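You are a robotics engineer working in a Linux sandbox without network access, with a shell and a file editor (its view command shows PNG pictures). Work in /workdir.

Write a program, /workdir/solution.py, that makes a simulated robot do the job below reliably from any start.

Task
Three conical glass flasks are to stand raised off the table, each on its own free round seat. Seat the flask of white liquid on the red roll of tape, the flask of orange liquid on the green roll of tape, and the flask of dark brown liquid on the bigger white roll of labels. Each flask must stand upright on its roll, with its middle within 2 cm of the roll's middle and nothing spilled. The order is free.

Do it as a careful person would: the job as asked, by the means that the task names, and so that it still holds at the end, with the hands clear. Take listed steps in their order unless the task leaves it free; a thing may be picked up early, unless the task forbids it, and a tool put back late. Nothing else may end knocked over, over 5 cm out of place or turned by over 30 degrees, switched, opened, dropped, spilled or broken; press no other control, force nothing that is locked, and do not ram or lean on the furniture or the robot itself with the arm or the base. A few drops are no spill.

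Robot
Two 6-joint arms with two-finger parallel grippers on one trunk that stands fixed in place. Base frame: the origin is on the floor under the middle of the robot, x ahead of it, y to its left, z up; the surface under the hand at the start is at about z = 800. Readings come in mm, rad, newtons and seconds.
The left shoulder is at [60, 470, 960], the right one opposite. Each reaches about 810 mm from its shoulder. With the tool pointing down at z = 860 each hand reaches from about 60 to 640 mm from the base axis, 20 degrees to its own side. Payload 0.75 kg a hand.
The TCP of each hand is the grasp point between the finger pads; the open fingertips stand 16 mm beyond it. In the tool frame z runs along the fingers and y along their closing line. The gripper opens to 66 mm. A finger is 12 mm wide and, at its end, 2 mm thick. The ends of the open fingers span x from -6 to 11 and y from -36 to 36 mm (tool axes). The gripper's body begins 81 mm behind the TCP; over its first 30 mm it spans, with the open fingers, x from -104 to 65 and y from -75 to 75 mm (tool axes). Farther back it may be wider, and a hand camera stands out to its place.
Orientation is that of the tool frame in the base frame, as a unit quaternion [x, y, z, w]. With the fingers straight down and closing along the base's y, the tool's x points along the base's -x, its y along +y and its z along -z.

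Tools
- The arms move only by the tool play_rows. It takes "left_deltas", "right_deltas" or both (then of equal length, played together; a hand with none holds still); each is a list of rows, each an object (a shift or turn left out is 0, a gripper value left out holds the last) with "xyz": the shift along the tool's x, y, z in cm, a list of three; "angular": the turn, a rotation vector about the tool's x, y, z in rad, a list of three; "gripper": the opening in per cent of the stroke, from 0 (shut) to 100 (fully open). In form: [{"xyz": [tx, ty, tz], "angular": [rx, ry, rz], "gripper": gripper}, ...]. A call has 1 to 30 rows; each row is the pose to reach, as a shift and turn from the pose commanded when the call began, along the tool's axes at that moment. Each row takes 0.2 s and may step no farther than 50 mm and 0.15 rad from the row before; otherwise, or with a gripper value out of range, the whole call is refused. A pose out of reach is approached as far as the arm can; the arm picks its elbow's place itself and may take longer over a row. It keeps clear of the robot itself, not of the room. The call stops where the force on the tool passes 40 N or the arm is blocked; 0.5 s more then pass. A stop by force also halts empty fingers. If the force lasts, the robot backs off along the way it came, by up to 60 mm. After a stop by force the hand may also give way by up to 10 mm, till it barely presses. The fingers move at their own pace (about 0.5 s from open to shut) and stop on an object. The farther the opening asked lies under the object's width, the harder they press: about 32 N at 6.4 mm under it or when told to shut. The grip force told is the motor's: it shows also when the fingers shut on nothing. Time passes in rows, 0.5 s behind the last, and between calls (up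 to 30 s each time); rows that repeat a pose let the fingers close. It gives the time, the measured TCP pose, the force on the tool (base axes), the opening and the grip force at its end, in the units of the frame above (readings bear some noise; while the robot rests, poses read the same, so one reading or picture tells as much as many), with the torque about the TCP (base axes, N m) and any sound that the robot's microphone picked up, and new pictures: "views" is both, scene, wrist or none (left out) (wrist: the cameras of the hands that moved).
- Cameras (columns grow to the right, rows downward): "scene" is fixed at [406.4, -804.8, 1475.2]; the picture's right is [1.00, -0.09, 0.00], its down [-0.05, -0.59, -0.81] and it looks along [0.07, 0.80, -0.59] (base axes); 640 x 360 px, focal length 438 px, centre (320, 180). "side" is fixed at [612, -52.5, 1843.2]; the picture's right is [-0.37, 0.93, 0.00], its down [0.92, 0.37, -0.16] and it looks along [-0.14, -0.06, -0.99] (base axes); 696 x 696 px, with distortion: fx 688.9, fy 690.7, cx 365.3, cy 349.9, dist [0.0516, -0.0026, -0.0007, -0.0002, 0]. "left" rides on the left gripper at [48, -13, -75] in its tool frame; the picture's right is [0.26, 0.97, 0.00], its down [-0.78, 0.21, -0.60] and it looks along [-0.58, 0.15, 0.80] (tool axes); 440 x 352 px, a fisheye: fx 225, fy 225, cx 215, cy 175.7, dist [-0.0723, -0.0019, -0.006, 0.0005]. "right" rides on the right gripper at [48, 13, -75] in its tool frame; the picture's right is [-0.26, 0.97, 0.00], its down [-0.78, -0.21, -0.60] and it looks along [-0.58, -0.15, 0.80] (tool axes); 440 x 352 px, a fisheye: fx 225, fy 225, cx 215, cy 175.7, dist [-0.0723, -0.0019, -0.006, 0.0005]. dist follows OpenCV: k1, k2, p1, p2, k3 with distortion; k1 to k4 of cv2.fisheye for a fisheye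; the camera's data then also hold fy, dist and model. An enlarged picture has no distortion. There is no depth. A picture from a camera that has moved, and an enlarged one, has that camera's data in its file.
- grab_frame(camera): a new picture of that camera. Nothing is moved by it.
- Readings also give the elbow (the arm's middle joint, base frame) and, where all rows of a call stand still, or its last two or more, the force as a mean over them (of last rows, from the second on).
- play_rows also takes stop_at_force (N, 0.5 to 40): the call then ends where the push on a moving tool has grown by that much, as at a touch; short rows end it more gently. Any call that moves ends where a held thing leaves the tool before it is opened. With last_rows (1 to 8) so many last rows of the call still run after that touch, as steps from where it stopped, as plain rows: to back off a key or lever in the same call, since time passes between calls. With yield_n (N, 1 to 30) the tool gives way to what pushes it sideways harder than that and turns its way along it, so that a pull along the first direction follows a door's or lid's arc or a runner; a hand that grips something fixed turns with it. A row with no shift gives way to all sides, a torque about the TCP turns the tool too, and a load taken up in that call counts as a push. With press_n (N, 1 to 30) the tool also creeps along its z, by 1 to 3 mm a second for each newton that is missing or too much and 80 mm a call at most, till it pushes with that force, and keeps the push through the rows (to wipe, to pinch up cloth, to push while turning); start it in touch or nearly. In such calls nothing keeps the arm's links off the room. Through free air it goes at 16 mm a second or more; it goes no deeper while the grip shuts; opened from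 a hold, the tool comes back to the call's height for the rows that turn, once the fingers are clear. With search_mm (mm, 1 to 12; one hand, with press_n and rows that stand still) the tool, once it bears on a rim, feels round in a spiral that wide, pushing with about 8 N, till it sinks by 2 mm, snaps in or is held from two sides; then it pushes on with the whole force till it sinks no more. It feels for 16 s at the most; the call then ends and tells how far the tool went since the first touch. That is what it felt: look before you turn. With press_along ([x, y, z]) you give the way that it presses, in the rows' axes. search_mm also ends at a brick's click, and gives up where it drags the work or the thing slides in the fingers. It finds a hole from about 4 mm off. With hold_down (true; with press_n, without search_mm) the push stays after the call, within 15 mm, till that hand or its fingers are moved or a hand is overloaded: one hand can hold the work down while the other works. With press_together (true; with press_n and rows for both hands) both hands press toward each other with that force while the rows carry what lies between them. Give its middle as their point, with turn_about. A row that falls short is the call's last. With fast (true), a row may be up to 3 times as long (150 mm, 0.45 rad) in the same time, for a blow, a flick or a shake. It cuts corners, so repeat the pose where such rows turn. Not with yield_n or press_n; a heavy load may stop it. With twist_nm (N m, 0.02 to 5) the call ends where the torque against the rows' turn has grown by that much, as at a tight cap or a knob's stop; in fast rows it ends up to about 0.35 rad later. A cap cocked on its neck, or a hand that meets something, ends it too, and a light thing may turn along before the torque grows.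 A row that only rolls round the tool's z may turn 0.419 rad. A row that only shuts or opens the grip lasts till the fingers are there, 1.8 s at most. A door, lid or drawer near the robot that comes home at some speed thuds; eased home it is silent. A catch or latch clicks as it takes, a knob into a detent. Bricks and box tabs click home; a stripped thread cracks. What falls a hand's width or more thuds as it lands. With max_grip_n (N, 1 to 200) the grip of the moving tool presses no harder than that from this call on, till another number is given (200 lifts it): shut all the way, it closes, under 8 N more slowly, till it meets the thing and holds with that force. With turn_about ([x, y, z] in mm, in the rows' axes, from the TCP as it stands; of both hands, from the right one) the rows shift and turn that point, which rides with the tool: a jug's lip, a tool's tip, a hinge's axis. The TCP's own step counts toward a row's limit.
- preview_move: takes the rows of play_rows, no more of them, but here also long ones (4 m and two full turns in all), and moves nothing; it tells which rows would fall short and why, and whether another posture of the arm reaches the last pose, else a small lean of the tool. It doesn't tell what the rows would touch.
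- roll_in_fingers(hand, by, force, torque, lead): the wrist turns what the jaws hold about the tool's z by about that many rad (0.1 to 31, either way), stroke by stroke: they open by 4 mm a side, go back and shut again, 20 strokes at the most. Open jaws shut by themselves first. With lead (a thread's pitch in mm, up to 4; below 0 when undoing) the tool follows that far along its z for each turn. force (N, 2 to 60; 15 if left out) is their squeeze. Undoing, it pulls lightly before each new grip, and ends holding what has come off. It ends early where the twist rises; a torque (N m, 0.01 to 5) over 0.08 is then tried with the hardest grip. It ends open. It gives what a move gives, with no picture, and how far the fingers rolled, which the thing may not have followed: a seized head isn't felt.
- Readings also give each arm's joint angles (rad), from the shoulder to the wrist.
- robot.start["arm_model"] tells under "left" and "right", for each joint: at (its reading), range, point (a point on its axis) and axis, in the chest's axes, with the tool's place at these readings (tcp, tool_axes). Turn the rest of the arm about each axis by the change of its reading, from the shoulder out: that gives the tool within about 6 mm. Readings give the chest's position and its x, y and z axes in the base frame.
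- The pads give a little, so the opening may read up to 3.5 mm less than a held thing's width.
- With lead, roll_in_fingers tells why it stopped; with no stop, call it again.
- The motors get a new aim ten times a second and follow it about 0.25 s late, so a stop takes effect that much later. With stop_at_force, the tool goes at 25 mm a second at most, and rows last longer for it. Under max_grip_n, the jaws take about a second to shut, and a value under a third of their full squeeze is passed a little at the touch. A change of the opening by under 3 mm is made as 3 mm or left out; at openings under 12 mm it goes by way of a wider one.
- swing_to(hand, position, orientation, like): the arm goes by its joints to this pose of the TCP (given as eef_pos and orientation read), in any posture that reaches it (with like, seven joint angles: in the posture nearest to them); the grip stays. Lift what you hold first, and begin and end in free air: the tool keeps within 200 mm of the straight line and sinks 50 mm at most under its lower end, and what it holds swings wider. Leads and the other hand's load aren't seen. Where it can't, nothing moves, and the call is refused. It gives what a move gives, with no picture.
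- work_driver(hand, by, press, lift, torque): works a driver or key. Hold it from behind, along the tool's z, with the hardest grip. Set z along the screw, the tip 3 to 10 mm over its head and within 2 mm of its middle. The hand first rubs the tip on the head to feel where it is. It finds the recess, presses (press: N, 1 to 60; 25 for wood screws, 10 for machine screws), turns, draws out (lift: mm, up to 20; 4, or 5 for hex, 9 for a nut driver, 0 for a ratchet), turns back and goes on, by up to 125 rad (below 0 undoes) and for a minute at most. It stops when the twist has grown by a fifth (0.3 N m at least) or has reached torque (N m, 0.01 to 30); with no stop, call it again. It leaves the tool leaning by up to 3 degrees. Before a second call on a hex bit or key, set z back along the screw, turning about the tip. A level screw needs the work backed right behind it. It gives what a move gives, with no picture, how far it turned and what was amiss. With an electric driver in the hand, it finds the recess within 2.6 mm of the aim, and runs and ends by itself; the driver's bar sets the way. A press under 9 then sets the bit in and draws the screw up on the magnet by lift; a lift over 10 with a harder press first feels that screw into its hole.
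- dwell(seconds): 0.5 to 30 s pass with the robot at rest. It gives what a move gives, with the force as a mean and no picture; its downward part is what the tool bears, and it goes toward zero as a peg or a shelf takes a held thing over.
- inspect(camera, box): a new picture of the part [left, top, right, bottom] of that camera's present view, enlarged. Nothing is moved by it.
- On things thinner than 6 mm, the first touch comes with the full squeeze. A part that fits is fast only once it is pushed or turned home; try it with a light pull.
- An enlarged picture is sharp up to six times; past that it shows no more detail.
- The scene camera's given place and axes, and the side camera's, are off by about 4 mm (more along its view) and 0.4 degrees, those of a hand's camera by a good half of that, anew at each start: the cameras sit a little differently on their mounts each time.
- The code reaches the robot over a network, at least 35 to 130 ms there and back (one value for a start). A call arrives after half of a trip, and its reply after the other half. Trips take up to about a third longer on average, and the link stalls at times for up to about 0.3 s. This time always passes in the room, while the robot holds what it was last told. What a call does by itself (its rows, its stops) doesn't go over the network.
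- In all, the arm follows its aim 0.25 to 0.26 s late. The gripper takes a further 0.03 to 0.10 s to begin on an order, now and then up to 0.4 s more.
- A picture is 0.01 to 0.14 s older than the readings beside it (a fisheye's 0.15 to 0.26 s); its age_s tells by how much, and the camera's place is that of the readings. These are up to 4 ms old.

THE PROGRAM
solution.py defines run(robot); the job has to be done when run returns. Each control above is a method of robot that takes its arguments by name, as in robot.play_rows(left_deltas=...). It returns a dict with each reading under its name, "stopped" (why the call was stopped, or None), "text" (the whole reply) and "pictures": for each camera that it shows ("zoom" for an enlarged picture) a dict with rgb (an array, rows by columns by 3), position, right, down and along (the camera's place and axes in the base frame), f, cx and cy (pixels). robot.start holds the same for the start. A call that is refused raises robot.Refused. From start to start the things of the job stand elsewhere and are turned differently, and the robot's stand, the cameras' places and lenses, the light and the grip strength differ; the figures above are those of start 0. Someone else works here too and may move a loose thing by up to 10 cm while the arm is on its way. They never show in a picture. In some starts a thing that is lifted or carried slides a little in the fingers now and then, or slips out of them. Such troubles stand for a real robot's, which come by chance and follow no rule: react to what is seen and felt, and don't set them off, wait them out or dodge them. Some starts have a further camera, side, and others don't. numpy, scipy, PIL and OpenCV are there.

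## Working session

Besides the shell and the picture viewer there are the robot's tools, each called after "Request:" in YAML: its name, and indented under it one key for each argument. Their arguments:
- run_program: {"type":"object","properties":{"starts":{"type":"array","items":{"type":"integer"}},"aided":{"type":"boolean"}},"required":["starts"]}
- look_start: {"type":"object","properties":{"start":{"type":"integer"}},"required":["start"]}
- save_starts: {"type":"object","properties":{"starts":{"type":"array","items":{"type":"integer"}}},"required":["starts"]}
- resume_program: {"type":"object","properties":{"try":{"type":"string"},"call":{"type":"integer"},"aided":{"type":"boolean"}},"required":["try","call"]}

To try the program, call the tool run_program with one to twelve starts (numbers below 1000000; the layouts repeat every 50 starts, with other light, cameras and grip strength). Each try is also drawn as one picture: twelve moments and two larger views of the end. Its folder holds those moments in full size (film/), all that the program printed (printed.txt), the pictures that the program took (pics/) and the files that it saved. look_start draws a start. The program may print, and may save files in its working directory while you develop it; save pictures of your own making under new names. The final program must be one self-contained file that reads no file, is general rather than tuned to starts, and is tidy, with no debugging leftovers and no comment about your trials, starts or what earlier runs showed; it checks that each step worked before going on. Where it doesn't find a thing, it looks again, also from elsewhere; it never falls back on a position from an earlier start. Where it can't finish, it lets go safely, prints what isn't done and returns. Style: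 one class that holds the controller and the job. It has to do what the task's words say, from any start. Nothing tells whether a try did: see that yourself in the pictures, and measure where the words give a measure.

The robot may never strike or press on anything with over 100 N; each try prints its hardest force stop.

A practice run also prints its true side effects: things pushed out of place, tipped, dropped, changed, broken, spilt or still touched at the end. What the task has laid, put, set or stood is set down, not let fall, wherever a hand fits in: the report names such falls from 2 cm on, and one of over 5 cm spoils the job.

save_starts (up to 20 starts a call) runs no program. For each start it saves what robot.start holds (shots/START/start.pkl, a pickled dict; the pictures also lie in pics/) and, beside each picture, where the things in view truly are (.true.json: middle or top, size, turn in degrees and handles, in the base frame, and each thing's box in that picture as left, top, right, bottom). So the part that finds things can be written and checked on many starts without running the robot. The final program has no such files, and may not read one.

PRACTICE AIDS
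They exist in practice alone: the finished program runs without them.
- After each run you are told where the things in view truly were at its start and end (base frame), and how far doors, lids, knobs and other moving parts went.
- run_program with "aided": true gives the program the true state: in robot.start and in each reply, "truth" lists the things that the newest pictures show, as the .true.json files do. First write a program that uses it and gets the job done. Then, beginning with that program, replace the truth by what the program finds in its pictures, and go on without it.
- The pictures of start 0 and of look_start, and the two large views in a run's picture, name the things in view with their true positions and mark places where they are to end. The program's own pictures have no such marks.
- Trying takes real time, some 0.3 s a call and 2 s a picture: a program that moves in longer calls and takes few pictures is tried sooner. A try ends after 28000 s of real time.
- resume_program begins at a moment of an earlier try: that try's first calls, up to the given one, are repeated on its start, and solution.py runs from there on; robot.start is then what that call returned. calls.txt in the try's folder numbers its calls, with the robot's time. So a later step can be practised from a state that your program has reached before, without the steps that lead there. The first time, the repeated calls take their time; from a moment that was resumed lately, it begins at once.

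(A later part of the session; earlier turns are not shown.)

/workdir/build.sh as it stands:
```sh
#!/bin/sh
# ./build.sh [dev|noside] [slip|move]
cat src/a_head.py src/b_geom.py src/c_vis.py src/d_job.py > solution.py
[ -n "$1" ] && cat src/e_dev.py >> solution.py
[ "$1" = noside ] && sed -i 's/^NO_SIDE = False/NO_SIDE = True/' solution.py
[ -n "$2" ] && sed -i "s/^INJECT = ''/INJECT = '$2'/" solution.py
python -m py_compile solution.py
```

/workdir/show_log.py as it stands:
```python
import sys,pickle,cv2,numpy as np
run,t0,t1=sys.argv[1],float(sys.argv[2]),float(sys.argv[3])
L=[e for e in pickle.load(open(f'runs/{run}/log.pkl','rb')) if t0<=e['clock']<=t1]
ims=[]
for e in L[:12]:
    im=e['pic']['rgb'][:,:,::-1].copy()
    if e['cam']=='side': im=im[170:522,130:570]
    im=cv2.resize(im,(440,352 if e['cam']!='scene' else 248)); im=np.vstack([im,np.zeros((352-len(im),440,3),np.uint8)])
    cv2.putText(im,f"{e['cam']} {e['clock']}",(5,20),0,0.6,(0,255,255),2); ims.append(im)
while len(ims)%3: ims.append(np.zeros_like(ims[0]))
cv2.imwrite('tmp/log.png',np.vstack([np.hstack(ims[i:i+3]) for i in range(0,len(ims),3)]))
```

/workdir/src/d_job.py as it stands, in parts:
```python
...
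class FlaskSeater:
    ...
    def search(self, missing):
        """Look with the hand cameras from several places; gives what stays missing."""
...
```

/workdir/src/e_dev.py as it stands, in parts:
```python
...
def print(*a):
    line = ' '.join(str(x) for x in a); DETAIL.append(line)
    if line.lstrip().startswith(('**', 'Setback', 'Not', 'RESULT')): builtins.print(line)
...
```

Request:
run_program:
  starts: [21,36,9,16,44,5]
  aided: true

```text
start 21: the program ran to its end; ended at 391 s after 464 calls; force stops 0; side effects: none; picture: runs/020_start21/film.png
truly, at the start (base frame, mm): conical flask middle [470.0, 100.0, 872.0], turned -180.0 degrees; insulating tape middle [649.0, 42.0, 809.0], turned -93.0 degrees; conical flask middle [470.0, -50.0, 872.0], turned -180.0 degrees; insulating tape middle [642.0, -86.0, 809.0], turned -159.0 degrees; conical flask middle [470.0, -200.0, 872.0], turned -180.0 degrees; label roll middle [628.0, -205.0, 820.0], turned 109.0 degrees
truly, at the end (base frame, mm): conical flask middle [661.0, 56.0, 891.0], turned -179.0 degrees; insulating tape middle [663.0, 59.0, 809.0], turned -100.0 degrees; conical flask middle [645.0, -97.0, 891.0], turned 155.0 degrees; insulating tape middle [645.0, -96.0, 809.0], turned -156.0 degrees; conical flask middle [628.0, -207.0, 912.0], turned -173.0 degrees; label roll middle [628.0, -205.0, 820.0], turned 109.0 degrees; pliers middle [600.0, -478.0, 808.0], turned -5.0 degrees; cross screwdriver middle [600.0, -550.0, 815.0], turned -170.0 degrees
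  ** SLID orange [-20.4   0.8   5.6] t 35.4
Setback of the right hand: the flask has slid in the fingers
  ** INJECT slip orange to 0 row 1 t 72.8
  ** MOVED green [642.  -86.  799.5] -> [645.  -95.  800.5] tilt 0 t 74.4 tcp [624.1 -60.4 957.5] dist 161 held orange
  ** SLID orange [-20.1  -0.3  14.5] t 74.4
Setback of the right hand: the flask has slid in the fingers
  ** SLID orange [-16.5  -0.    5.5] t 118.5
Setback of the right hand: the flask has slid in the fingers
  ** INJECT slip white to 0 row 1 t 205.7
  ** MOVED red [649.   42.  799.5] -> [664.   56.  799.5] tilt 0 t 207.2 tcp [624.3  18.8 959.3] dist 163 held white
  ** SLID white [-21.7   1.3   7.9] t 207.2
Setback of the left hand: the flask has slid in the fingers
  ** STOP 210.4 stopped in row 2 (left hand): the held thing left the tool; the commanded pose is now the measured one [('stopped in row 2 (left hand)', 'the held thing left the tool; the commanded pose is now the measured one')]
Setback of the left hand: stopped in row 2 (left hand): the held thing left the tool; the commanded pose is now the measured one
  ** MAP JUMP red [650.  39. 800.] -> [663.7  56.5 800. ] err [ 0.7 -2.5  0.5] t 244.4
  ** INJECT slip dark to 0 row 1 t 293.6
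  ** SLID dark [-17.    0.3   5.2] t 295.1
Setback of the right hand: the flask has slid in the fingers
  ** SLID dark [-16.6   0.5   6.6] t 337.5
Setback of the right hand: the flask has slid in the fingers
RESULT white: 4 (est 5) z 19 tilt 0; orange: 1 (est 1) z 19 tilt 0; dark: 2 (est 2) z 40 tilt 0; t 390.6

start 36: the program ran to its end; ended at 308 s after 357 calls; force stops 0; side effects: none; picture: runs/020_start36/film.png
truly, at the start (base frame, mm): conical flask middle [420.0, 150.0, 872.0], turned 180.0 degrees; insulating tape middle [598.0, 193.0, 809.0], turned -108.0 degrees; conical flask middle [420.0, 0.0, 872.0], turned 180.0 degrees; insulating tape middle [584.0, 56.0, 809.0], turned 144.0 degrees; conical flask middle [420.0, -150.0, 872.0], turned 180.0 degrees; label roll middle [531.0, -62.0, 820.0], turned 0.0 degrees
truly, at the end (base frame, mm): conical flask middle [603.0, 165.0, 891.0], turned -169.0 degrees; conical flask middle [607.0, 45.0, 891.0], turned -170.0 degrees; conical flask middle [534.0, -66.0, 912.0], turned -161.0 degrees; label roll middle [531.0, -62.0, 820.0], turned 0.0 degrees; cross screwdriver middle [550.0, -500.0, 815.0], turned -170.0 degrees; pliers middle [550.0, -428.0, 808.0], turned -5.0 degrees
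  ** INJECT slip white to 0 row 1 t 37.0
  ** MOVED red [598.  193.  799.5] -> [604.  166.  799.5] tilt 0 t 38.5 tcp [587.  238.2 951.1] dist 159 held white
  ** SLID white [-17.7  -0.5  11.4] t 38.5
Setback of the left hand: the flask has slid in the fingers
  ** SLID white [-11.4  -0.    6. ] t 76.9
Setback of the left hand: the flask has slid in the fingers
  ** INJECT slip orange to 0 row 1 t 155.8
  ** MOVED green [584.   56.  799.5] -> [605.   42.  799.5] tilt 0 t 157.4 tcp [560.6  63.  953.8] dist 156 held orange
  ** SLID orange [-25.4   0.1   9.3] t 157.4
Setback of the right hand: the flask has slid in the fingers
  ** INJECT slip dark to 0 row 1 t 242.8
  ** SLID dark [-23.1   1.1  13.9] t 244.4
Setback of the left hand: the flask has slid in the fingers
  ** SLID dark [ 3.3 -0.5 -7. ] t 245.6
RESULT white: 3 (est 2) z 19 tilt 0; orange: 4 (est 3) z 19 tilt 0; dark: 5 (est 5) z 40 tilt 0; t 307.8

start 9: the program ran to its end; ended at 337 s after 408 calls; force stops 0; side effects: insulating tape was pushed out of place; picture: runs/020_start9/film.png
truly, at the start (base frame, mm): conical flask middle [420.0, 150.0, 872.0], turned 180.0 degrees; insulating tape middle [598.0, 256.0, 809.0], turned -145.0 degrees; conical flask middle [420.0, 0.0, 872.0], turned 180.0 degrees; insulating tape middle [656.0, 61.0, 809.0], turned 76.0 degrees; conical flask middle [420.0, -150.0, 872.0], turned 180.0 degrees; label roll middle [649.0, -216.0, 820.0], turned -147.0 degrees
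truly, at the end (base frame, mm): conical flask middle [594.0, 322.0, 891.0], turned -135.0 degrees; conical flask middle [661.0, 78.0, 891.0], turned -177.0 degrees; insulating tape middle [661.0, 76.0, 809.0], turned 74.0 degrees; conical flask middle [650.0, -218.0, 912.0], turned 148.0 degrees; label roll middle [649.0, -216.0, 820.0], turned -147.0 degrees; cross screwdriver middle [550.0, -500.0, 815.0], turned -170.0 degrees; pliers middle [550.0, -428.0, 808.0], turned -5.0 degrees
  ** INJECT slip white to 0 row 1 t 36.8
  ** MOVED red [598.  256.  799.5] -> [596.  281.  799.5] tilt 0 t 38.2 tcp [592.9 211.8 954.9] dist 162 held white
  ** SLID white [-17.1  -0.8   7.4] t 38.2
Setback of the left hand: the flask has slid in the fingers
  ** MOVED red [595.  281.  799.5] -> [593.  317.  799.5] tilt 0 t 80.0 tcp [590.6 192.5 955.2] dist 179 held white
  ** SLID white [-23.7  -0.2   9.2] t 80.0
Setback of the left hand: the flask has slid in the fingers
  ** SLID white [-12.    0.4   7.7] t 117.3
Setback of the left hand: the flask has slid in the fingers
  ** INJECT slip orange to 0 row 1 t 193.6
  ** MOVED green [656.   61.  799.5] -> [663.   76.  799.5] tilt 0 t 195.8 tcp [632.6  31.5 950.6] dist 156 held orange
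  ** SLID orange [-21.   -0.1  10.6] t 195.8
Setback of the left hand: the flask has slid in the fingers
  ** INJECT slip dark to 0 row 1 t 280.6
  ** SLID dark [-18.3  -0.2   3.1] t 282.0
Setback of the right hand: the flask has slid in the fingers
RESULT white: 2 (est 2) z 19 tilt 0; orange: 2 (est 3) z 19 tilt 0; dark: 2 (est 2) z 40 tilt 0; t 337.2

start 16: the program ran to its end; ended at 347 s after 388 calls; force stops 0; side effects: none; picture: runs/020_start16/film.png
truly, at the start (base frame, mm): conical flask middle [420.0, 100.0, 872.0], turned 180.0 degrees; insulating tape middle [544.0, 30.0, 809.0], turned 91.0 degrees; conical flask middle [420.0, -50.0, 872.0], turned 180.0 degrees; insulating tape middle [551.0, -70.0, 809.0], turned -45.0 degrees; conical flask middle [420.0, -200.0, 872.0], turned 180.0 degrees; label roll middle [590.0, -345.0, 820.0], turned -88.0 degrees; pliers middle [550.0, -478.0, 808.0], turned -5.0 degrees; cross screwdriver middle [550.0, -550.0, 815.0], turned -170.0 degrees
truly, at the end (base frame, mm): conical flask middle [546.0, 26.0, 891.0], turned 112.0 degrees; conical flask middle [576.0, -57.0, 891.0], turned 169.0 degrees; insulating tape middle [579.0, -55.0, 809.0], turned -44.0 degrees; conical flask middle [589.0, -346.0, 912.0], turned 149.0 degrees; label roll middle [589.0, -345.0, 820.0], turned -88.0 degrees; pliers middle [550.0, -478.0, 808.0], turned -5.0 degrees; cross screwdriver middle [550.0, -550.0, 815.0], turned -170.0 degrees; sponge middle [450.0, 840.0, 816.0]
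  ** INJECT slip dark to 0 row 1 t 39.8
  ** SLID dark [-14.4  -0.5  12. ] t 41.4
Setback of the right hand: the flask has slid in the fingers
  ** INJECT slip orange to 0 row 1 t 90.3
  ** MOVED green [551.  -70.  799.5] -> [578.  -57.  799.5] tilt 0 t 91.9 tcp [520.1 -86.4 957. ] dist 161 held orange
  ** SLID orange [-24.4  -0.   13.3] t 91.9
Setback of the left hand: the flask has slid in the fingers
Setback of the right hand: the flask has slid in the fingers
  ** INJECT slip white to 0 row 1 t 277.6
  ** MOVED red [544.   30.  799.5] -> [551.   20.  799.5] tilt 0 t 279.2 tcp [512.8  53.2 958.1] dist 163 held white
  ** SLID white [-21.3   0.6   9.3] t 279.2
Setback of the right hand: the flask has slid in the fingers
RESULT white: 9 (est 8) z 19 tilt 0; orange: 4 (est 2) z 19 tilt 0; dark: 1 (est 3) z 40 tilt 0; t 346.4

start 44: the program ran to its end; ended at 274 s after 308 calls; force stops 0; side effects: none; picture: runs/020_start44/film.png
truly, at the start (base frame, mm): conical flask middle [420.0, 50.0, 872.0], turned -180.0 degrees; insulating tape middle [555.0, 153.0, 809.0], turned -111.0 degrees; conical flask middle [420.0, -100.0, 872.0], turned -180.0 degrees; insulating tape middle [613.0, -4.0, 809.0], turned 57.0 degrees; conical flask middle [420.0, -250.0, 872.0], turned -180.0 degrees; label roll middle [706.0, -251.0, 820.0], turned -133.0 degrees; pliers middle [550.0, -528.0, 808.0], turned -5.0 degrees
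truly, at the end (base frame, mm): conical flask middle [562.0, 177.0, 891.0], turned -150.0 degrees; conical flask middle [631.0, 8.0, 891.0], turned -180.0 degrees; insulating tape middle [632.0, 2.0, 809.0], turned 56.0 degrees; conical flask middle [700.0, -249.0, 912.0], turned -169.0 degrees; label roll middle [706.0, -251.0, 820.0], turned -133.0 degrees; pliers middle [550.0, -528.0, 808.0], turned -5.0 degrees; cross screwdriver middle [550.0, -600.0, 815.0], turned -170.0 degrees; sponge middle [450.0, 790.0, 816.0]; tongs middle [645.0, 615.0, 815.0], turned -175.0 degrees
  ** INJECT slip white to 0 row 1 t 38.6
  ** MOVED red [555.  153.  799.5] -> [559.  176.  799.5] tilt 0 t 40.1 tcp [548.1 125.2 947.2] dist 150 held white
  ** SLID white [-19.2  -0.2  10.7] t 40.1
Setback of the left hand: the flask has slid in the fingers
  ** SLID white [-14.5  -0.4   2.2] t 77.7
Setback of the left hand: the flask has slid in the fingers
  ** INJECT slip orange to 0 row 1 t 161.7
  ** MOVED green [613.   -4.  799.5] -> [630.    4.  799.5] tilt 0 t 163.3 tcp [586.9 -13.6 940.8] dist 144 held orange
  ** SLID orange [-19.4   0.1   0.7] t 163.3
Setback of the left hand: the flask has slid in the fingers
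  ** INJECT slip dark to 0 row 1 t 257.3
  ** SLID dark [-13.6   0.2  -1.6] t 258.9
  ** SLID dark [-19.2  -0.6   8.5] t 265.9
RESULT white: 4 (est 2) z 19 tilt 0; orange: 6 (est 4) z 19 tilt 0; dark: 6 (est 6) z 40 tilt 0; t 274.0

start 5: the program ran to its end; ended at 507 s after 423 calls; force stops 0; side effects: conical flask tipped; spilled 47 ml or g; insulating tape was pushed out of place; something was spilt; picture: runs/020_start5/film.png
truly, at the start (base frame, mm): conical flask middle [420.0, 200.0, 872.0], turned 180.0 degrees; insulating tape middle [520.0, 122.0, 809.0], turned 39.0 degrees; conical flask middle [420.0, 50.0, 872.0], turned 180.0 degrees; insulating tape middle [568.0, 33.0, 809.0], turned -179.0 degrees; conical flask middle [420.0, -100.0, 872.0], turned 180.0 degrees; label roll middle [524.0, -74.0, 820.0], turned 101.0 degrees
truly, at the end (base frame, mm): conical flask middle [524.0, 116.0, 891.0], turned 134.0 degrees; insulating tape middle [529.0, 105.0, 809.0], turned 44.0 degrees; conical flask middle [581.0, 21.0, 830.0], turned 49.0 degrees; insulating tape middle [699.0, 43.0, 809.0], turned -153.0 degrees; conical flask middle [525.0, -76.0, 912.0], turned -180.0 degrees; label roll middle [523.0, -74.0, 820.0], turned 101.0 degrees; cross screwdriver middle [550.0, -450.0, 815.0], turned -170.0 degrees; pliers middle [550.0, -378.0, 808.0], turned -5.0 degrees
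  ** INJECT slip orange to 0 row 1 t 40.2
  ** MOVED green [568.   33.  799.5] -> [579.   35.  799.5] tilt 0 t 41.9 tcp [517.8  16.8 952. ] dist 161 held orange
Setback of the left hand: the fingers do not hold the neck
Setback of the left hand: the flask of orange liquid is not where it was
Setback of the left hand: the flask of orange liquid is not where it was
  ** MOVED orange [508.  23. 809.] -> [520.  21. 809.] tilt 22 t 104.2 tcp [426.1  62.6 973.3] dist 188 held None
  ** MOVED green [579.   35.  799.5] -> [589.   36.  800.5] tilt 0 t 104.2 tcp [426.1  62.6 973.3] dist 233 held None
  ** MOVED orange [521.  21. 809.] -> [579.   9. 808.] tilt 32 t 110.5 tcp [472.7  44.  946.9] dist 148 held None
  ** MOVED green [591.   36.  799.5] -> [644.   37.  799.5] tilt 0 t 110.5 tcp [472.7  44.  946.9] dist 189 held None
  ** MOVED orange [579.   9. 808.] -> [597.  22. 779.] tilt 81 t 111.7 tcp [521.3  30.5 939.5] dist 145 held None
  ** MOVED green [644.   37.  799.5] -> [699.   43.  799.5] tilt 0 t 111.7 tcp [521.3  30.5 939.5] dist 186 held None
  ** OTHER MOVED glass beaker [750.0, 50.0, 850.0] [764.0, 51.0, 850.0] 111.7
  ** MOVED orange [597.  22. 779.] -> [598.  20. 785.] tilt 76 t 113.1 tcp [519.2  51.5 863.7] dist 119 held None
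  ** MOVED orange [598.  20. 785.] -> [581.  21. 758.] tilt 99 t 114.0 tcp [521.9  38.2 911. ] dist 148 held None
Setback of the left hand: the flask of orange liquid is not where it was
  ** INJECT slip white to 0 row 1 t 188.9
  ** MOVED red [520.  122.  799.5] -> [525.  107.  799.5] tilt 0 t 190.5 tcp [488.5 145.5 956.4] dist 162 held white
  ** SLID white [-22.6  -0.6   1.1] t 190.5
Setback of the left hand: the flask has slid in the fingers
  ** SLID white [10.8 -5.7  1.9] t 267.3
  ** SLID dark [ 5.   1.5 13.2] t 350.6
  ** SLID dark [ 4.1  0.4 -8.8] t 353.2
  ** INJECT slip dark to 0 row 1 t 364.0
  ** SLID dark [-15.3   0.2  15.9] t 365.6
Setback of the right hand: the flask has slid in the fingers
Not done: the flask of orange liquid is not seated on the green tape.
RESULT white: 12 (est 9) z 19 tilt 0; orange: 120 (est 168) z -42 tilt 99; dark: 3 (est 3) z 40 tilt 0; t 506.6
```

```bash
cd /workdir && python3 - <<'E'
import glob,re
for f in sorted(glob.glob('runs/0[12][0-9]_start*/detail.txt')):
    r=f.split('/')[1]
    if r[:3] in('012',): continue
    L=open(f).read().split('\n'); inj=False
    for i,l in enumerate(L):
        if l.startswith('PLAN'): inj=False
        if 'INJECT slip' in l: inj=True
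        if l.startswith('Setback') and not inj and ('slid' in l or 'hold the neck' in l or 'left the tool' in l):
            h=[x for x in L[max(0,i-4):i] if x.startswith('  hold')]
            s=[x for x in L[max(0,i-4):i] if 'MOVED' in x]
            m=re.search(r'w ([\d.]+).*slid ([\d.]+) foot \[([^\]]*)\]',h[-1]) if h else None
            print(r,l[21:60].strip(),'|',m.groups() if m else '', '|', s[0][5:70] if s else '')
E
```

```text
011_start23 hand: the flask has slid in the fingers | ('32.2', '20.8', ' 480.9 -233.3  796.8') | 
011_start27 hand: the flask has slid in the fingers | ('32.5', '19.4', '421.4  -1.3 800.9') | 
011_start27 hand: the flask has slid in the fingers | ('32.1', '24.8', '494.3  -4.3 794.5') | 
011_start27 hand: the flask has slid in the fingers | ('31.9', '19.7', '534.2  -4.1 801.1') | 
011_start27 and: the flask has slid in the fingers | ('32.5', '13.2', '491.4 171.7 801.7') | 
011_start27 hand: the flask has slid in the fingers | ('31.9', '12.3', '502.1 -93.9 800.9') | 
011_start7 hand: the flask has slid in the fingers | ('32.3', '9.0', '418.4   1.1 806.8') | 
013_start28 and: the flask has slid in the fingers | ('33.1', '19.3', '496.9 238.3 799.7') | 
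013_start28 hand: the flask has slid in the fingers | ('31.3', '18.0', ' 484.5 -110.6  797.3') | 
013_start32 and: the flask has slid in the fingers | ('32.3', '17.6', '495.7 160.1 801.2') | 
013_start33 hand: the flask has slid in the fingers | ('31.7', '21.2', ' 458.6 -219.2  793.8') | 
013_start33 hand: the flask has slid in the fingers | ('33.5', '13.7', ' 481.  -228.7  801.8') | 
013_start35 hand: the flask has slid in the fingers | ('32.8', '11.8', '417.4  -3.7 806.9') | 
013_start35 hand: the flask has slid in the fingers | ('33.6', '19.7', '421.8  -4.6 800.8') | 
014_start37 and: the flask has slid in the fingers | ('32.0', '18.7', '417.8   0.1 802.4') | 
018_start18 and: the flask has slid in the fingers | ('33.2', '18.4', '634.4 179.2 804.5') | 
018_start18 hand: the flask has slid in the fingers | ('30.1', '26.2', ' 512.9 -252.7  795. ') | 
018_start18 hand: the flask has slid in the fingers | ('31.1', '15.5', ' 609.6 -252.1  804.1') | 
018_start21 hand: the flask has slid in the fingers | ('32.0', '19.5', '550.9 -26.1 798.5') | 
018_start21 hand: stopped in row 3 (right hand): th | ('32.0', '0.2', ' 605.7 -314.8  815.3') | 
018_start9 and: the flask has slid in the fingers | ('35.3', '20.7', '596.3 238.3 818.7') | 
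019_start36 and: the flask has slid in the fingers | ('32.9', '23.7', '567.7 261.8 812.9') | 
019_start71 hand: stopped in row 1 (right hand): th |  | 
020_start16 hand: the flask has slid in the fingers | ('33.8', '0.8', '516.5  58.  835. ') | 
020_start21 hand: the flask has slid in the fingers | ('33.6', '21.2', '572.  -40.6 816.2') | 
020_start21 hand: the flask has slid in the fingers | ('35.2', '17.4', '582.3 -45.8 816.4') | 
020_start21 hand: the flask has slid in the fingers | ('32.8', '17.8', ' 586.2 -286.7  843.4') | 
020_start36 and: the flask has slid in the fingers | ('34.6', '12.9', '549.4 268.9 800.8') | 
020_start44 and: the flask has slid in the fingers | ('33.6', '14.6', '536.1  64.7 805.7') | 
020_start9 and: the flask has slid in the fingers | ('34.7', '25.4', '589.6 235.3 810.8') | MOVED red [595.  281.  799.5] -> [593.  317.  799.5] tilt 0 t 80.
020_start9 and: the flask has slid in the fingers | ('35.3', '14.3', '628.1 209.2 803.2') | 
```

```bash
cd /workdir && python3 show_log.py 020_start5 39.5 62 && grep -n -A14 "INJECT slip orange" runs/020_start5/detail.txt | cut -c1-220
```

```text
27:  ** INJECT slip orange to 0 row 1 t 40.2
28-  ** MOVED green [568.   33.  799.5] -> [579.   35.  799.5] tilt 0 t 41.9 tcp [517.8  16.8 952. ] dist 161 held orange
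29-  settle [ 0.5 -1.   2.8]
30-Setback of the left hand: the fingers do not hold the neck
31-  glide [ 0.9  0.7 -0.4]
32-MAP white[421 196 800]e[ 1 -4] orange[533  23 819]e[25 -0] dark[ 421 -103  800]e[ 1 -3] red[520 118 800]e[ 0 -4] green[579  31 800]e[ 0 -4] label[524 -78 800]e[-0 -4]
33-PLAN orange left pitch 30 head -7 t 53.3 cpu 1.0
34-  look 15 rot [1.8 4.2 2.7] shift [15.5 -8.   3.5] dark:1 label:2 orange:2
35-  settle [-2.1 -3.4 -5.2]
36-  look 6 rot [1.8 4.2 2.7] shift [15.5 -8.   3.5] 
37-Setback of the left hand: the flask of orange liquid is not where it was
38-  glide [-0.8 -1.   2.5]
39-MAP white[421 196 800]e[ 1 -4] orange[533  23 819]e[25 -0] dark[ 421 -103  800]e[ 1 -3] red[520 118 800]e[ 0 -4] green[580  31 800]e[ 1 -4] label[524 -78 800]e[-0 -4]
40-PLAN orange left pitch 30 head -7 t 72.2 cpu 1.1
41-  look 15 rot [3.8 4.9 3.5] shift [ 19.3 -17.1   8.7] dark:1 label:2 orange:3
```

View /workdir/tmp/log.png

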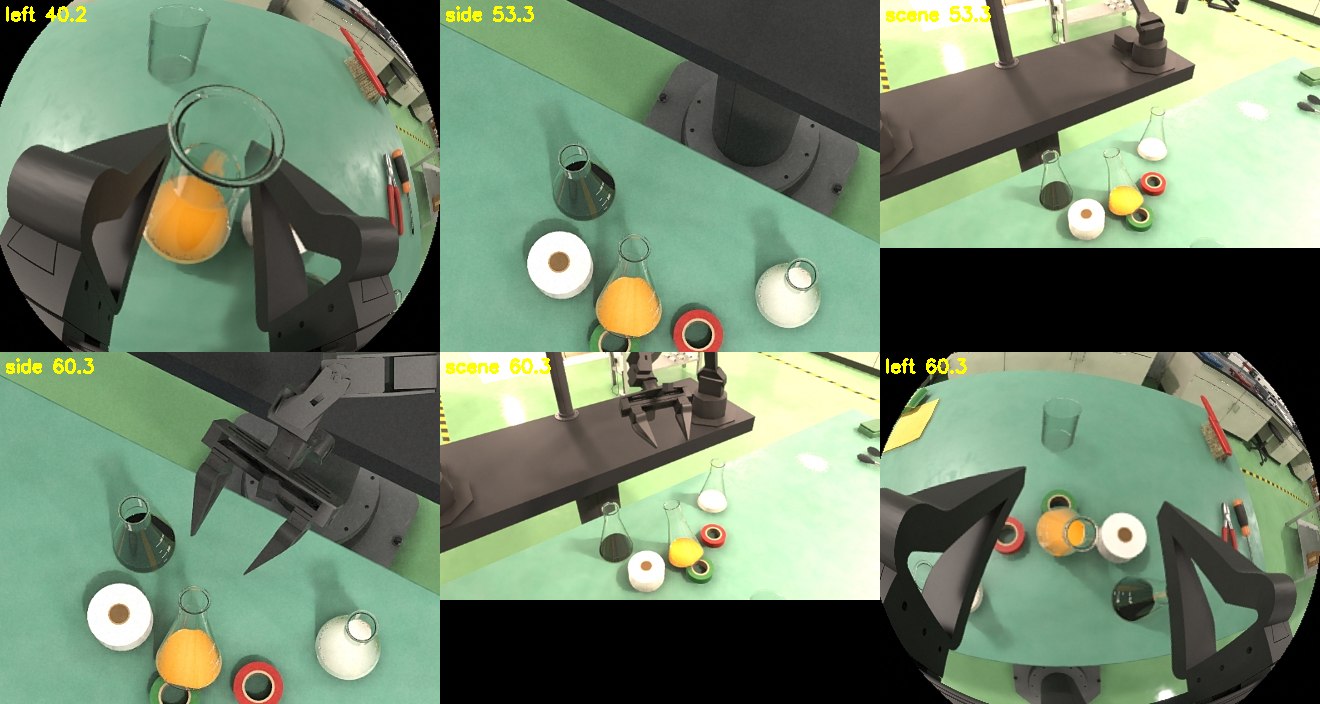

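```bash
cd /workdir && ./build.sh && wc -l solution.py && awk 'length>100' solution.py | wc -l && grep -c -i -E "truth|inject|pickle|open\(" solution.py; md5sum solution.py; cp solution.py tmp/solution_v3.py
```

```text
1027 solution.py
0
0
c1cfd8407612874c629311622c790170  solution.py
```

Request:
run_program:
  starts: [2217,2219,2220,2221,2223,2224,2226,2227,2228,2230,2231,2201]
  aided: false

```text
start 2217: the program ran to its end; ended at 135 s after 166 calls; force stops 0; side effects: none; picture: runs/021_start2217/film.png
truly, at the start (base frame, mm): conical flask middle [420.0, 150.0, 872.0], turned 180.0 degrees; insulating tape middle [581.0, 185.0, 809.0], turned -117.0 degrees; conical flask middle [420.0, 0.0, 872.0], turned 180.0 degrees; insulating tape middle [537.0, 50.0, 809.0], turned 107.0 degrees; conical flask middle [420.0, -150.0, 872.0], turned 180.0 degrees; label roll middle [535.0, -260.0, 820.0], turned 6.0 degrees
truly, at the end (base frame, mm): conical flask middle [582.0, 182.0, 891.0], turned -167.0 degrees; conical flask middle [536.0, 48.0, 891.0], turned -169.0 degrees; insulating tape middle [538.0, 50.0, 809.0], turned 106.0 degrees; conical flask middle [536.0, -261.0, 912.0], turned 163.0 degrees; label roll middle [535.0, -260.0, 820.0], turned 6.0 degrees; cross screwdriver middle [550.0, -500.0, 815.0], turned -170.0 degrees; pliers middle [550.0, -428.0, 808.0], turned -5.0 degrees
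All three flasks are seated.

start 2219: the program ran to its end; ended at 137 s after 165 calls; force stops 0; side effects: none; picture: runs/021_start2219/film.png
truly, at the start (base frame, mm): conical flask middle [420.0, 150.0, 872.0], turned -180.0 degrees; insulating tape middle [622.0, 151.0, 809.0], turned -10.0 degrees; conical flask middle [420.0, 0.0, 872.0], turned -180.0 degrees; insulating tape middle [602.0, 53.0, 809.0], turned 3.0 degrees; conical flask middle [420.0, -150.0, 872.0], turned -180.0 degrees; label roll middle [546.0, -65.0, 820.0], turned 133.0 degrees
truly, at the end (base frame, mm): conical flask middle [623.0, 149.0, 891.0], turned -168.0 degrees; insulating tape middle [621.0, 151.0, 809.0], turned -9.0 degrees; conical flask middle [602.0, 52.0, 891.0], turned -171.0 degrees; insulating tape middle [602.0, 52.0, 809.0], turned 3.0 degrees; conical flask middle [544.0, -61.0, 912.0], turned 178.0 degrees; label roll middle [546.0, -65.0, 820.0], turned 133.0 degrees; cross screwdriver middle [550.0, -500.0, 815.0], turned -170.0 degrees; pliers middle [550.0, -428.0, 808.0], turned -5.0 degrees
All three flasks are seated.

start 2220: the program ran to its end; ended at 150 s after 169 calls; force stops 0; side effects: none; picture: runs/021_start2220/film.png
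truly, at the start (base frame, mm): conical flask middle [420.0, 100.0, 872.0], turned 180.0 degrees; insulating tape middle [567.0, 193.0, 809.0], turned 50.0 degrees; conical flask middle [420.0, -50.0, 872.0], turned 180.0 degrees; insulating tape middle [591.0, -24.0, 809.0], turned 71.0 degrees; conical flask middle [420.0, -200.0, 872.0], turned 180.0 degrees; label roll middle [636.0, -224.0, 820.0], turned 41.0 degrees
truly, at the end (base frame, mm): conical flask middle [570.0, 192.0, 891.0], turned -163.0 degrees; insulating tape middle [568.0, 192.0, 809.0], turned 50.0 degrees; conical flask middle [593.0, -26.0, 891.0], turned -165.0 degrees; insulating tape middle [590.0, -25.0, 809.0], turned 72.0 degrees; conical flask middle [636.0, -225.0, 912.0], turned 168.0 degrees; label roll middle [636.0, -224.0, 820.0], turned 41.0 degrees; pliers middle [550.0, -478.0, 808.0], turned -5.0 degrees; cross screwdriver middle [550.0, -550.0, 815.0], turned -170.0 degrees; sponge middle [450.0, 840.0, 816.0]
All three flasks are seated.

start 2221: the program ran to its end; ended at 143 s after 165 calls; force stops 0; side effects: none; picture: runs/021_start2221/film.png
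truly, at the start (base frame, mm): conical flask middle [470.0, 100.0, 872.0], turned 180.0 degrees; insulating tape middle [649.0, 42.0, 809.0], turned -93.0 degrees; conical flask middle [470.0, -50.0, 872.0], turned 180.0 degrees; insulating tape middle [642.0, -86.0, 809.0], turned -159.0 degrees; conical flask middle [470.0, -200.0, 872.0], turned 180.0 degrees; label roll middle [628.0, -205.0, 820.0], turned 109.0 degrees
truly, at the end (base frame, mm): conical flask middle [648.0, 41.0, 891.0], turned 162.0 degrees; conical flask middle [641.0, -87.0, 891.0], turned 179.0 degrees; insulating tape middle [642.0, -87.0, 809.0], turned -158.0 degrees; conical flask middle [627.0, -207.0, 912.0], turned 171.0 degrees; label roll middle [628.0, -205.0, 820.0], turned 109.0 degrees; pliers middle [600.0, -478.0, 808.0], turned -5.0 degrees; cross screwdriver middle [600.0, -550.0, 815.0], turned -170.0 degrees
All three flasks are seated.

start 2223: the program ran to its end; ended at 136 s after 167 calls; force stops 0; side effects: none; picture: runs/021_start2223/film.png
truly, at the start (base frame, mm): conical flask middle [420.0, 150.0, 872.0], turned -180.0 degrees; insulating tape middle [643.0, 208.0, 809.0], turned 24.0 degrees; conical flask middle [420.0, 0.0, 872.0], turned -180.0 degrees; insulating tape middle [558.0, -62.0, 809.0], turned 136.0 degrees; conical flask middle [420.0, -150.0, 872.0], turned -180.0 degrees; label roll middle [608.0, -243.0, 820.0], turned 24.0 degrees; pliers middle [550.0, -428.0, 808.0], turned -5.0 degrees
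truly, at the end (base frame, mm): conical flask middle [643.0, 210.0, 891.0], turned -164.0 degrees; conical flask middle [559.0, -61.0, 891.0], turned 166.0 degrees; insulating tape middle [559.0, -61.0, 809.0], turned 135.0 degrees; conical flask middle [604.0, -246.0, 912.0], turned 159.0 degrees; label roll middle [608.0, -243.0, 820.0], turned 24.0 degrees; cross screwdriver middle [550.0, -500.0, 815.0], turned -170.0 degrees; pliers middle [550.0, -428.0, 808.0], turned -5.0 degrees
All three flasks are seated.

start 2224: the program ran to its end; ended at 142 s after 162 calls; force stops 0; side effects: none; picture: runs/021_start2224/film.png
truly, at the start (base frame, mm): conical flask middle [420.0, 150.0, 872.0], turned 180.0 degrees; insulating tape middle [543.0, 281.0, 809.0], turned 16.0 degrees; conical flask middle [420.0, 0.0, 872.0], turned 180.0 degrees; insulating tape middle [566.0, 42.0, 809.0], turned -114.0 degrees; conical flask middle [420.0, -150.0, 872.0], turned 180.0 degrees; label roll middle [574.0, -280.0, 820.0], turned 126.0 degrees; pliers middle [550.0, -428.0, 808.0], turned -5.0 degrees
truly, at the end (base frame, mm): conical flask middle [542.0, 278.0, 891.0], turned -161.0 degrees; conical flask middle [565.0, 45.0, 891.0], turned -174.0 degrees; conical flask middle [576.0, -279.0, 912.0], turned 158.0 degrees; label roll middle [574.0, -280.0, 820.0], turned 126.0 degrees; cross screwdriver middle [550.0, -500.0, 815.0], turned -170.0 degrees; pliers middle [550.0, -428.0, 808.0], turned -5.0 degrees
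All three flasks are seated.

start 2226: the program ran to its end; ended at 207 s after 236 calls; force stops 0; side effects: none; picture: runs/021_start2226/film.png
truly, at the start (base frame, mm): conical flask middle [420.0, 200.0, 872.0], turned 180.0 degrees; insulating tape middle [585.0, 197.0, 809.0], turned 114.0 degrees; conical flask middle [420.0, 50.0, 872.0], turned 180.0 degrees; insulating tape middle [604.0, -4.0, 809.0], turned -6.0 degrees; conical flask middle [420.0, -100.0, 872.0], turned 180.0 degrees; label roll middle [688.0, -162.0, 820.0], turned 128.0 degrees
truly, at the end (base frame, mm): conical flask middle [586.0, 197.0, 891.0], turned -174.0 degrees; insulating tape middle [587.0, 196.0, 809.0], turned 114.0 degrees; conical flask middle [607.0, -4.0, 891.0], turned -170.0 degrees; insulating tape middle [604.0, -3.0, 809.0], turned -6.0 degrees; conical flask middle [686.0, -161.0, 912.0], turned -180.0 degrees; label roll middle [688.0, -162.0, 820.0], turned 128.0 degrees; cross screwdriver middle [550.0, -450.0, 815.0], turned -170.0 degrees; pliers middle [550.0, -378.0, 808.0], turned -5.0 degrees
Setback of the left hand: the flask has slid in the fingers
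Setback of the left hand: the flask has slid in the fingers
All three flasks are seated.

start 2227: the program ran to its end; ended at 138 s after 165 calls; force stops 0; side effects: none; picture: runs/021_start2227/film.png
truly, at the start (base frame, mm): conical flask middle [420.0, 150.0, 872.0], turned -180.0 degrees; insulating tape middle [595.0, 88.0, 809.0], turned 89.0 degrees; conical flask middle [420.0, 0.0, 872.0], turned -180.0 degrees; insulating tape middle [652.0, -78.0, 809.0], turned -164.0 degrees; conical flask middle [420.0, -150.0, 872.0], turned -180.0 degrees; label roll middle [544.0, -191.0, 820.0], turned -11.0 degrees
truly, at the end (base frame, mm): conical flask middle [596.0, 86.0, 891.0], turned 178.0 degrees; insulating tape middle [594.0, 88.0, 809.0], turned 88.0 degrees; conical flask middle [656.0, -78.0, 891.0], turned 167.0 degrees; insulating tape middle [651.0, -77.0, 809.0], turned -165.0 degrees; conical flask middle [550.0, -193.0, 912.0], turned 168.0 degrees; label roll middle [544.0, -191.0, 820.0], turned -11.0 degrees; cross screwdriver middle [550.0, -500.0, 815.0], turned -170.0 degrees; pliers middle [550.0, -428.0, 808.0], turned -5.0 degrees
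All three flasks are seated.

start 2228: the program ran to its end; ended at 158 s after 166 calls; force stops 0; side effects: none; picture: runs/021_start2228/film.png
truly, at the start (base frame, mm): conical flask middle [420.0, 150.0, 872.0], turned 180.0 degrees; insulating tape middle [645.0, 222.0, 809.0], turned -103.0 degrees; conical flask middle [420.0, 0.0, 872.0], turned 180.0 degrees; insulating tape middle [652.0, 64.0, 809.0], turned -58.0 degrees; conical flask middle [420.0, -150.0, 872.0], turned 180.0 degrees; label roll middle [674.0, -115.0, 820.0], turned 73.0 degrees; pliers middle [550.0, -428.0, 808.0], turned -5.0 degrees
truly, at the end (base frame, mm): conical flask middle [651.0, 221.0, 891.0], turned -165.0 degrees; insulating tape middle [644.0, 223.0, 809.0], turned -103.0 degrees; conical flask middle [649.0, 62.0, 891.0], turned 169.0 degrees; insulating tape middle [651.0, 64.0, 809.0], turned -59.0 degrees; conical flask middle [674.0, -118.0, 912.0], turned -168.0 degrees; label roll middle [674.0, -115.0, 820.0], turned 73.0 degrees; cross screwdriver middle [550.0, -500.0, 815.0], turned -170.0 degrees; pliers middle [550.0, -428.0, 808.0], turned -5.0 degrees
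All three flasks are seated.

start 2230: the program ran to its end; ended at 180 s after 198 calls; force stops 0; side effects: none; picture: runs/021_start2230/film.png
truly, at the start (base frame, mm): conical flask middle [420.0, 150.0, 872.0], turned -180.0 degrees; insulating tape middle [656.0, 173.0, 809.0], turned -154.0 degrees; conical flask middle [420.0, 0.0, 872.0], turned -180.0 degrees; insulating tape middle [545.0, -43.0, 809.0], turned -161.0 degrees; conical flask middle [420.0, -150.0, 872.0], turned -180.0 degrees; label roll middle [652.0, -202.0, 820.0], turned 81.0 degrees; pliers middle [550.0, -428.0, 808.0], turned -5.0 degrees
truly, at the end (base frame, mm): conical flask middle [657.0, 172.0, 891.0], turned -172.0 degrees; insulating tape middle [655.0, 173.0, 809.0], turned -153.0 degrees; conical flask middle [545.0, -45.0, 891.0], turned 161.0 degrees; insulating tape middle [545.0, -44.0, 809.0], turned -161.0 degrees; conical flask middle [657.0, -205.0, 912.0], turned 174.0 degrees; label roll middle [652.0, -202.0, 820.0], turned 81.0 degrees; cross screwdriver middle [550.0, -500.0, 815.0], turned -170.0 degrees; pliers middle [550.0, -428.0, 808.0], turned -5.0 degrees
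Setback of the right hand: the flask has slid in the fingers
All three flasks are seated.

start 2231: the program ran to its end; ended at 139 s after 166 calls; force stops 0; side effects: none; picture: runs/021_start2231/film.png
truly, at the start (base frame, mm): conical flask middle [420.0, 150.0, 872.0], turned -180.0 degrees; insulating tape middle [520.0, 124.0, 809.0], turned -137.0 degrees; conical flask middle [420.0, 0.0, 872.0], turned -180.0 degrees; insulating tape middle [578.0, -26.0, 809.0], turned -53.0 degrees; conical flask middle [420.0, -150.0, 872.0], turned -180.0 degrees; label roll middle [595.0, -207.0, 820.0], turned -3.0 degrees
truly, at the end (base frame, mm): conical flask middle [519.0, 123.0, 891.0], turned -176.0 degrees; insulating tape middle [522.0, 124.0, 809.0], turned -136.0 degrees; conical flask middle [576.0, -25.0, 891.0], turned 164.0 degrees; insulating tape middle [578.0, -26.0, 809.0], turned -54.0 degrees; conical flask middle [595.0, -209.0, 912.0], turned 165.0 degrees; label roll middle [595.0, -207.0, 820.0], turned -3.0 degrees; cross screwdriver middle [550.0, -500.0, 815.0], turned -170.0 degrees; pliers middle [550.0, -428.0, 808.0], turned -5.0 degrees
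All three flasks are seated.

start 2201: the program ran to its end; ended at 139 s after 171 calls; force stops 0; side effects: none; picture: runs/021_start2201/film.png
truly, at the start (base frame, mm): conical flask middle [420.0, 150.0, 872.0], turned -180.0 degrees; insulating tape middle [470.0, 267.0, 809.0], turned 112.0 degrees; conical flask middle [420.0, 0.0, 872.0], turned -180.0 degrees; insulating tape middle [581.0, 24.0, 809.0], turned -67.0 degrees; conical flask middle [420.0, -150.0, 872.0], turned -180.0 degrees; label roll middle [551.0, -288.0, 820.0], turned -76.0 degrees; pliers middle [550.0, -428.0, 808.0], turned -5.0 degrees
truly, at the end (base frame, mm): conical flask middle [469.0, 267.0, 891.0], turned -166.0 degrees; insulating tape middle [471.0, 266.0, 809.0], turned 113.0 degrees; conical flask middle [581.0, 24.0, 891.0], turned -163.0 degrees; insulating tape middle [582.0, 26.0, 809.0], turned -67.0 degrees; conical flask middle [552.0, -290.0, 912.0], turned 151.0 degrees; label roll middle [551.0, -288.0, 820.0], turned -76.0 degrees; cross screwdriver middle [550.0, -500.0, 815.0], turned -170.0 degrees; pliers middle [550.0, -428.0, 808.0], turned -5.0 degrees
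All three flasks are seated.
```

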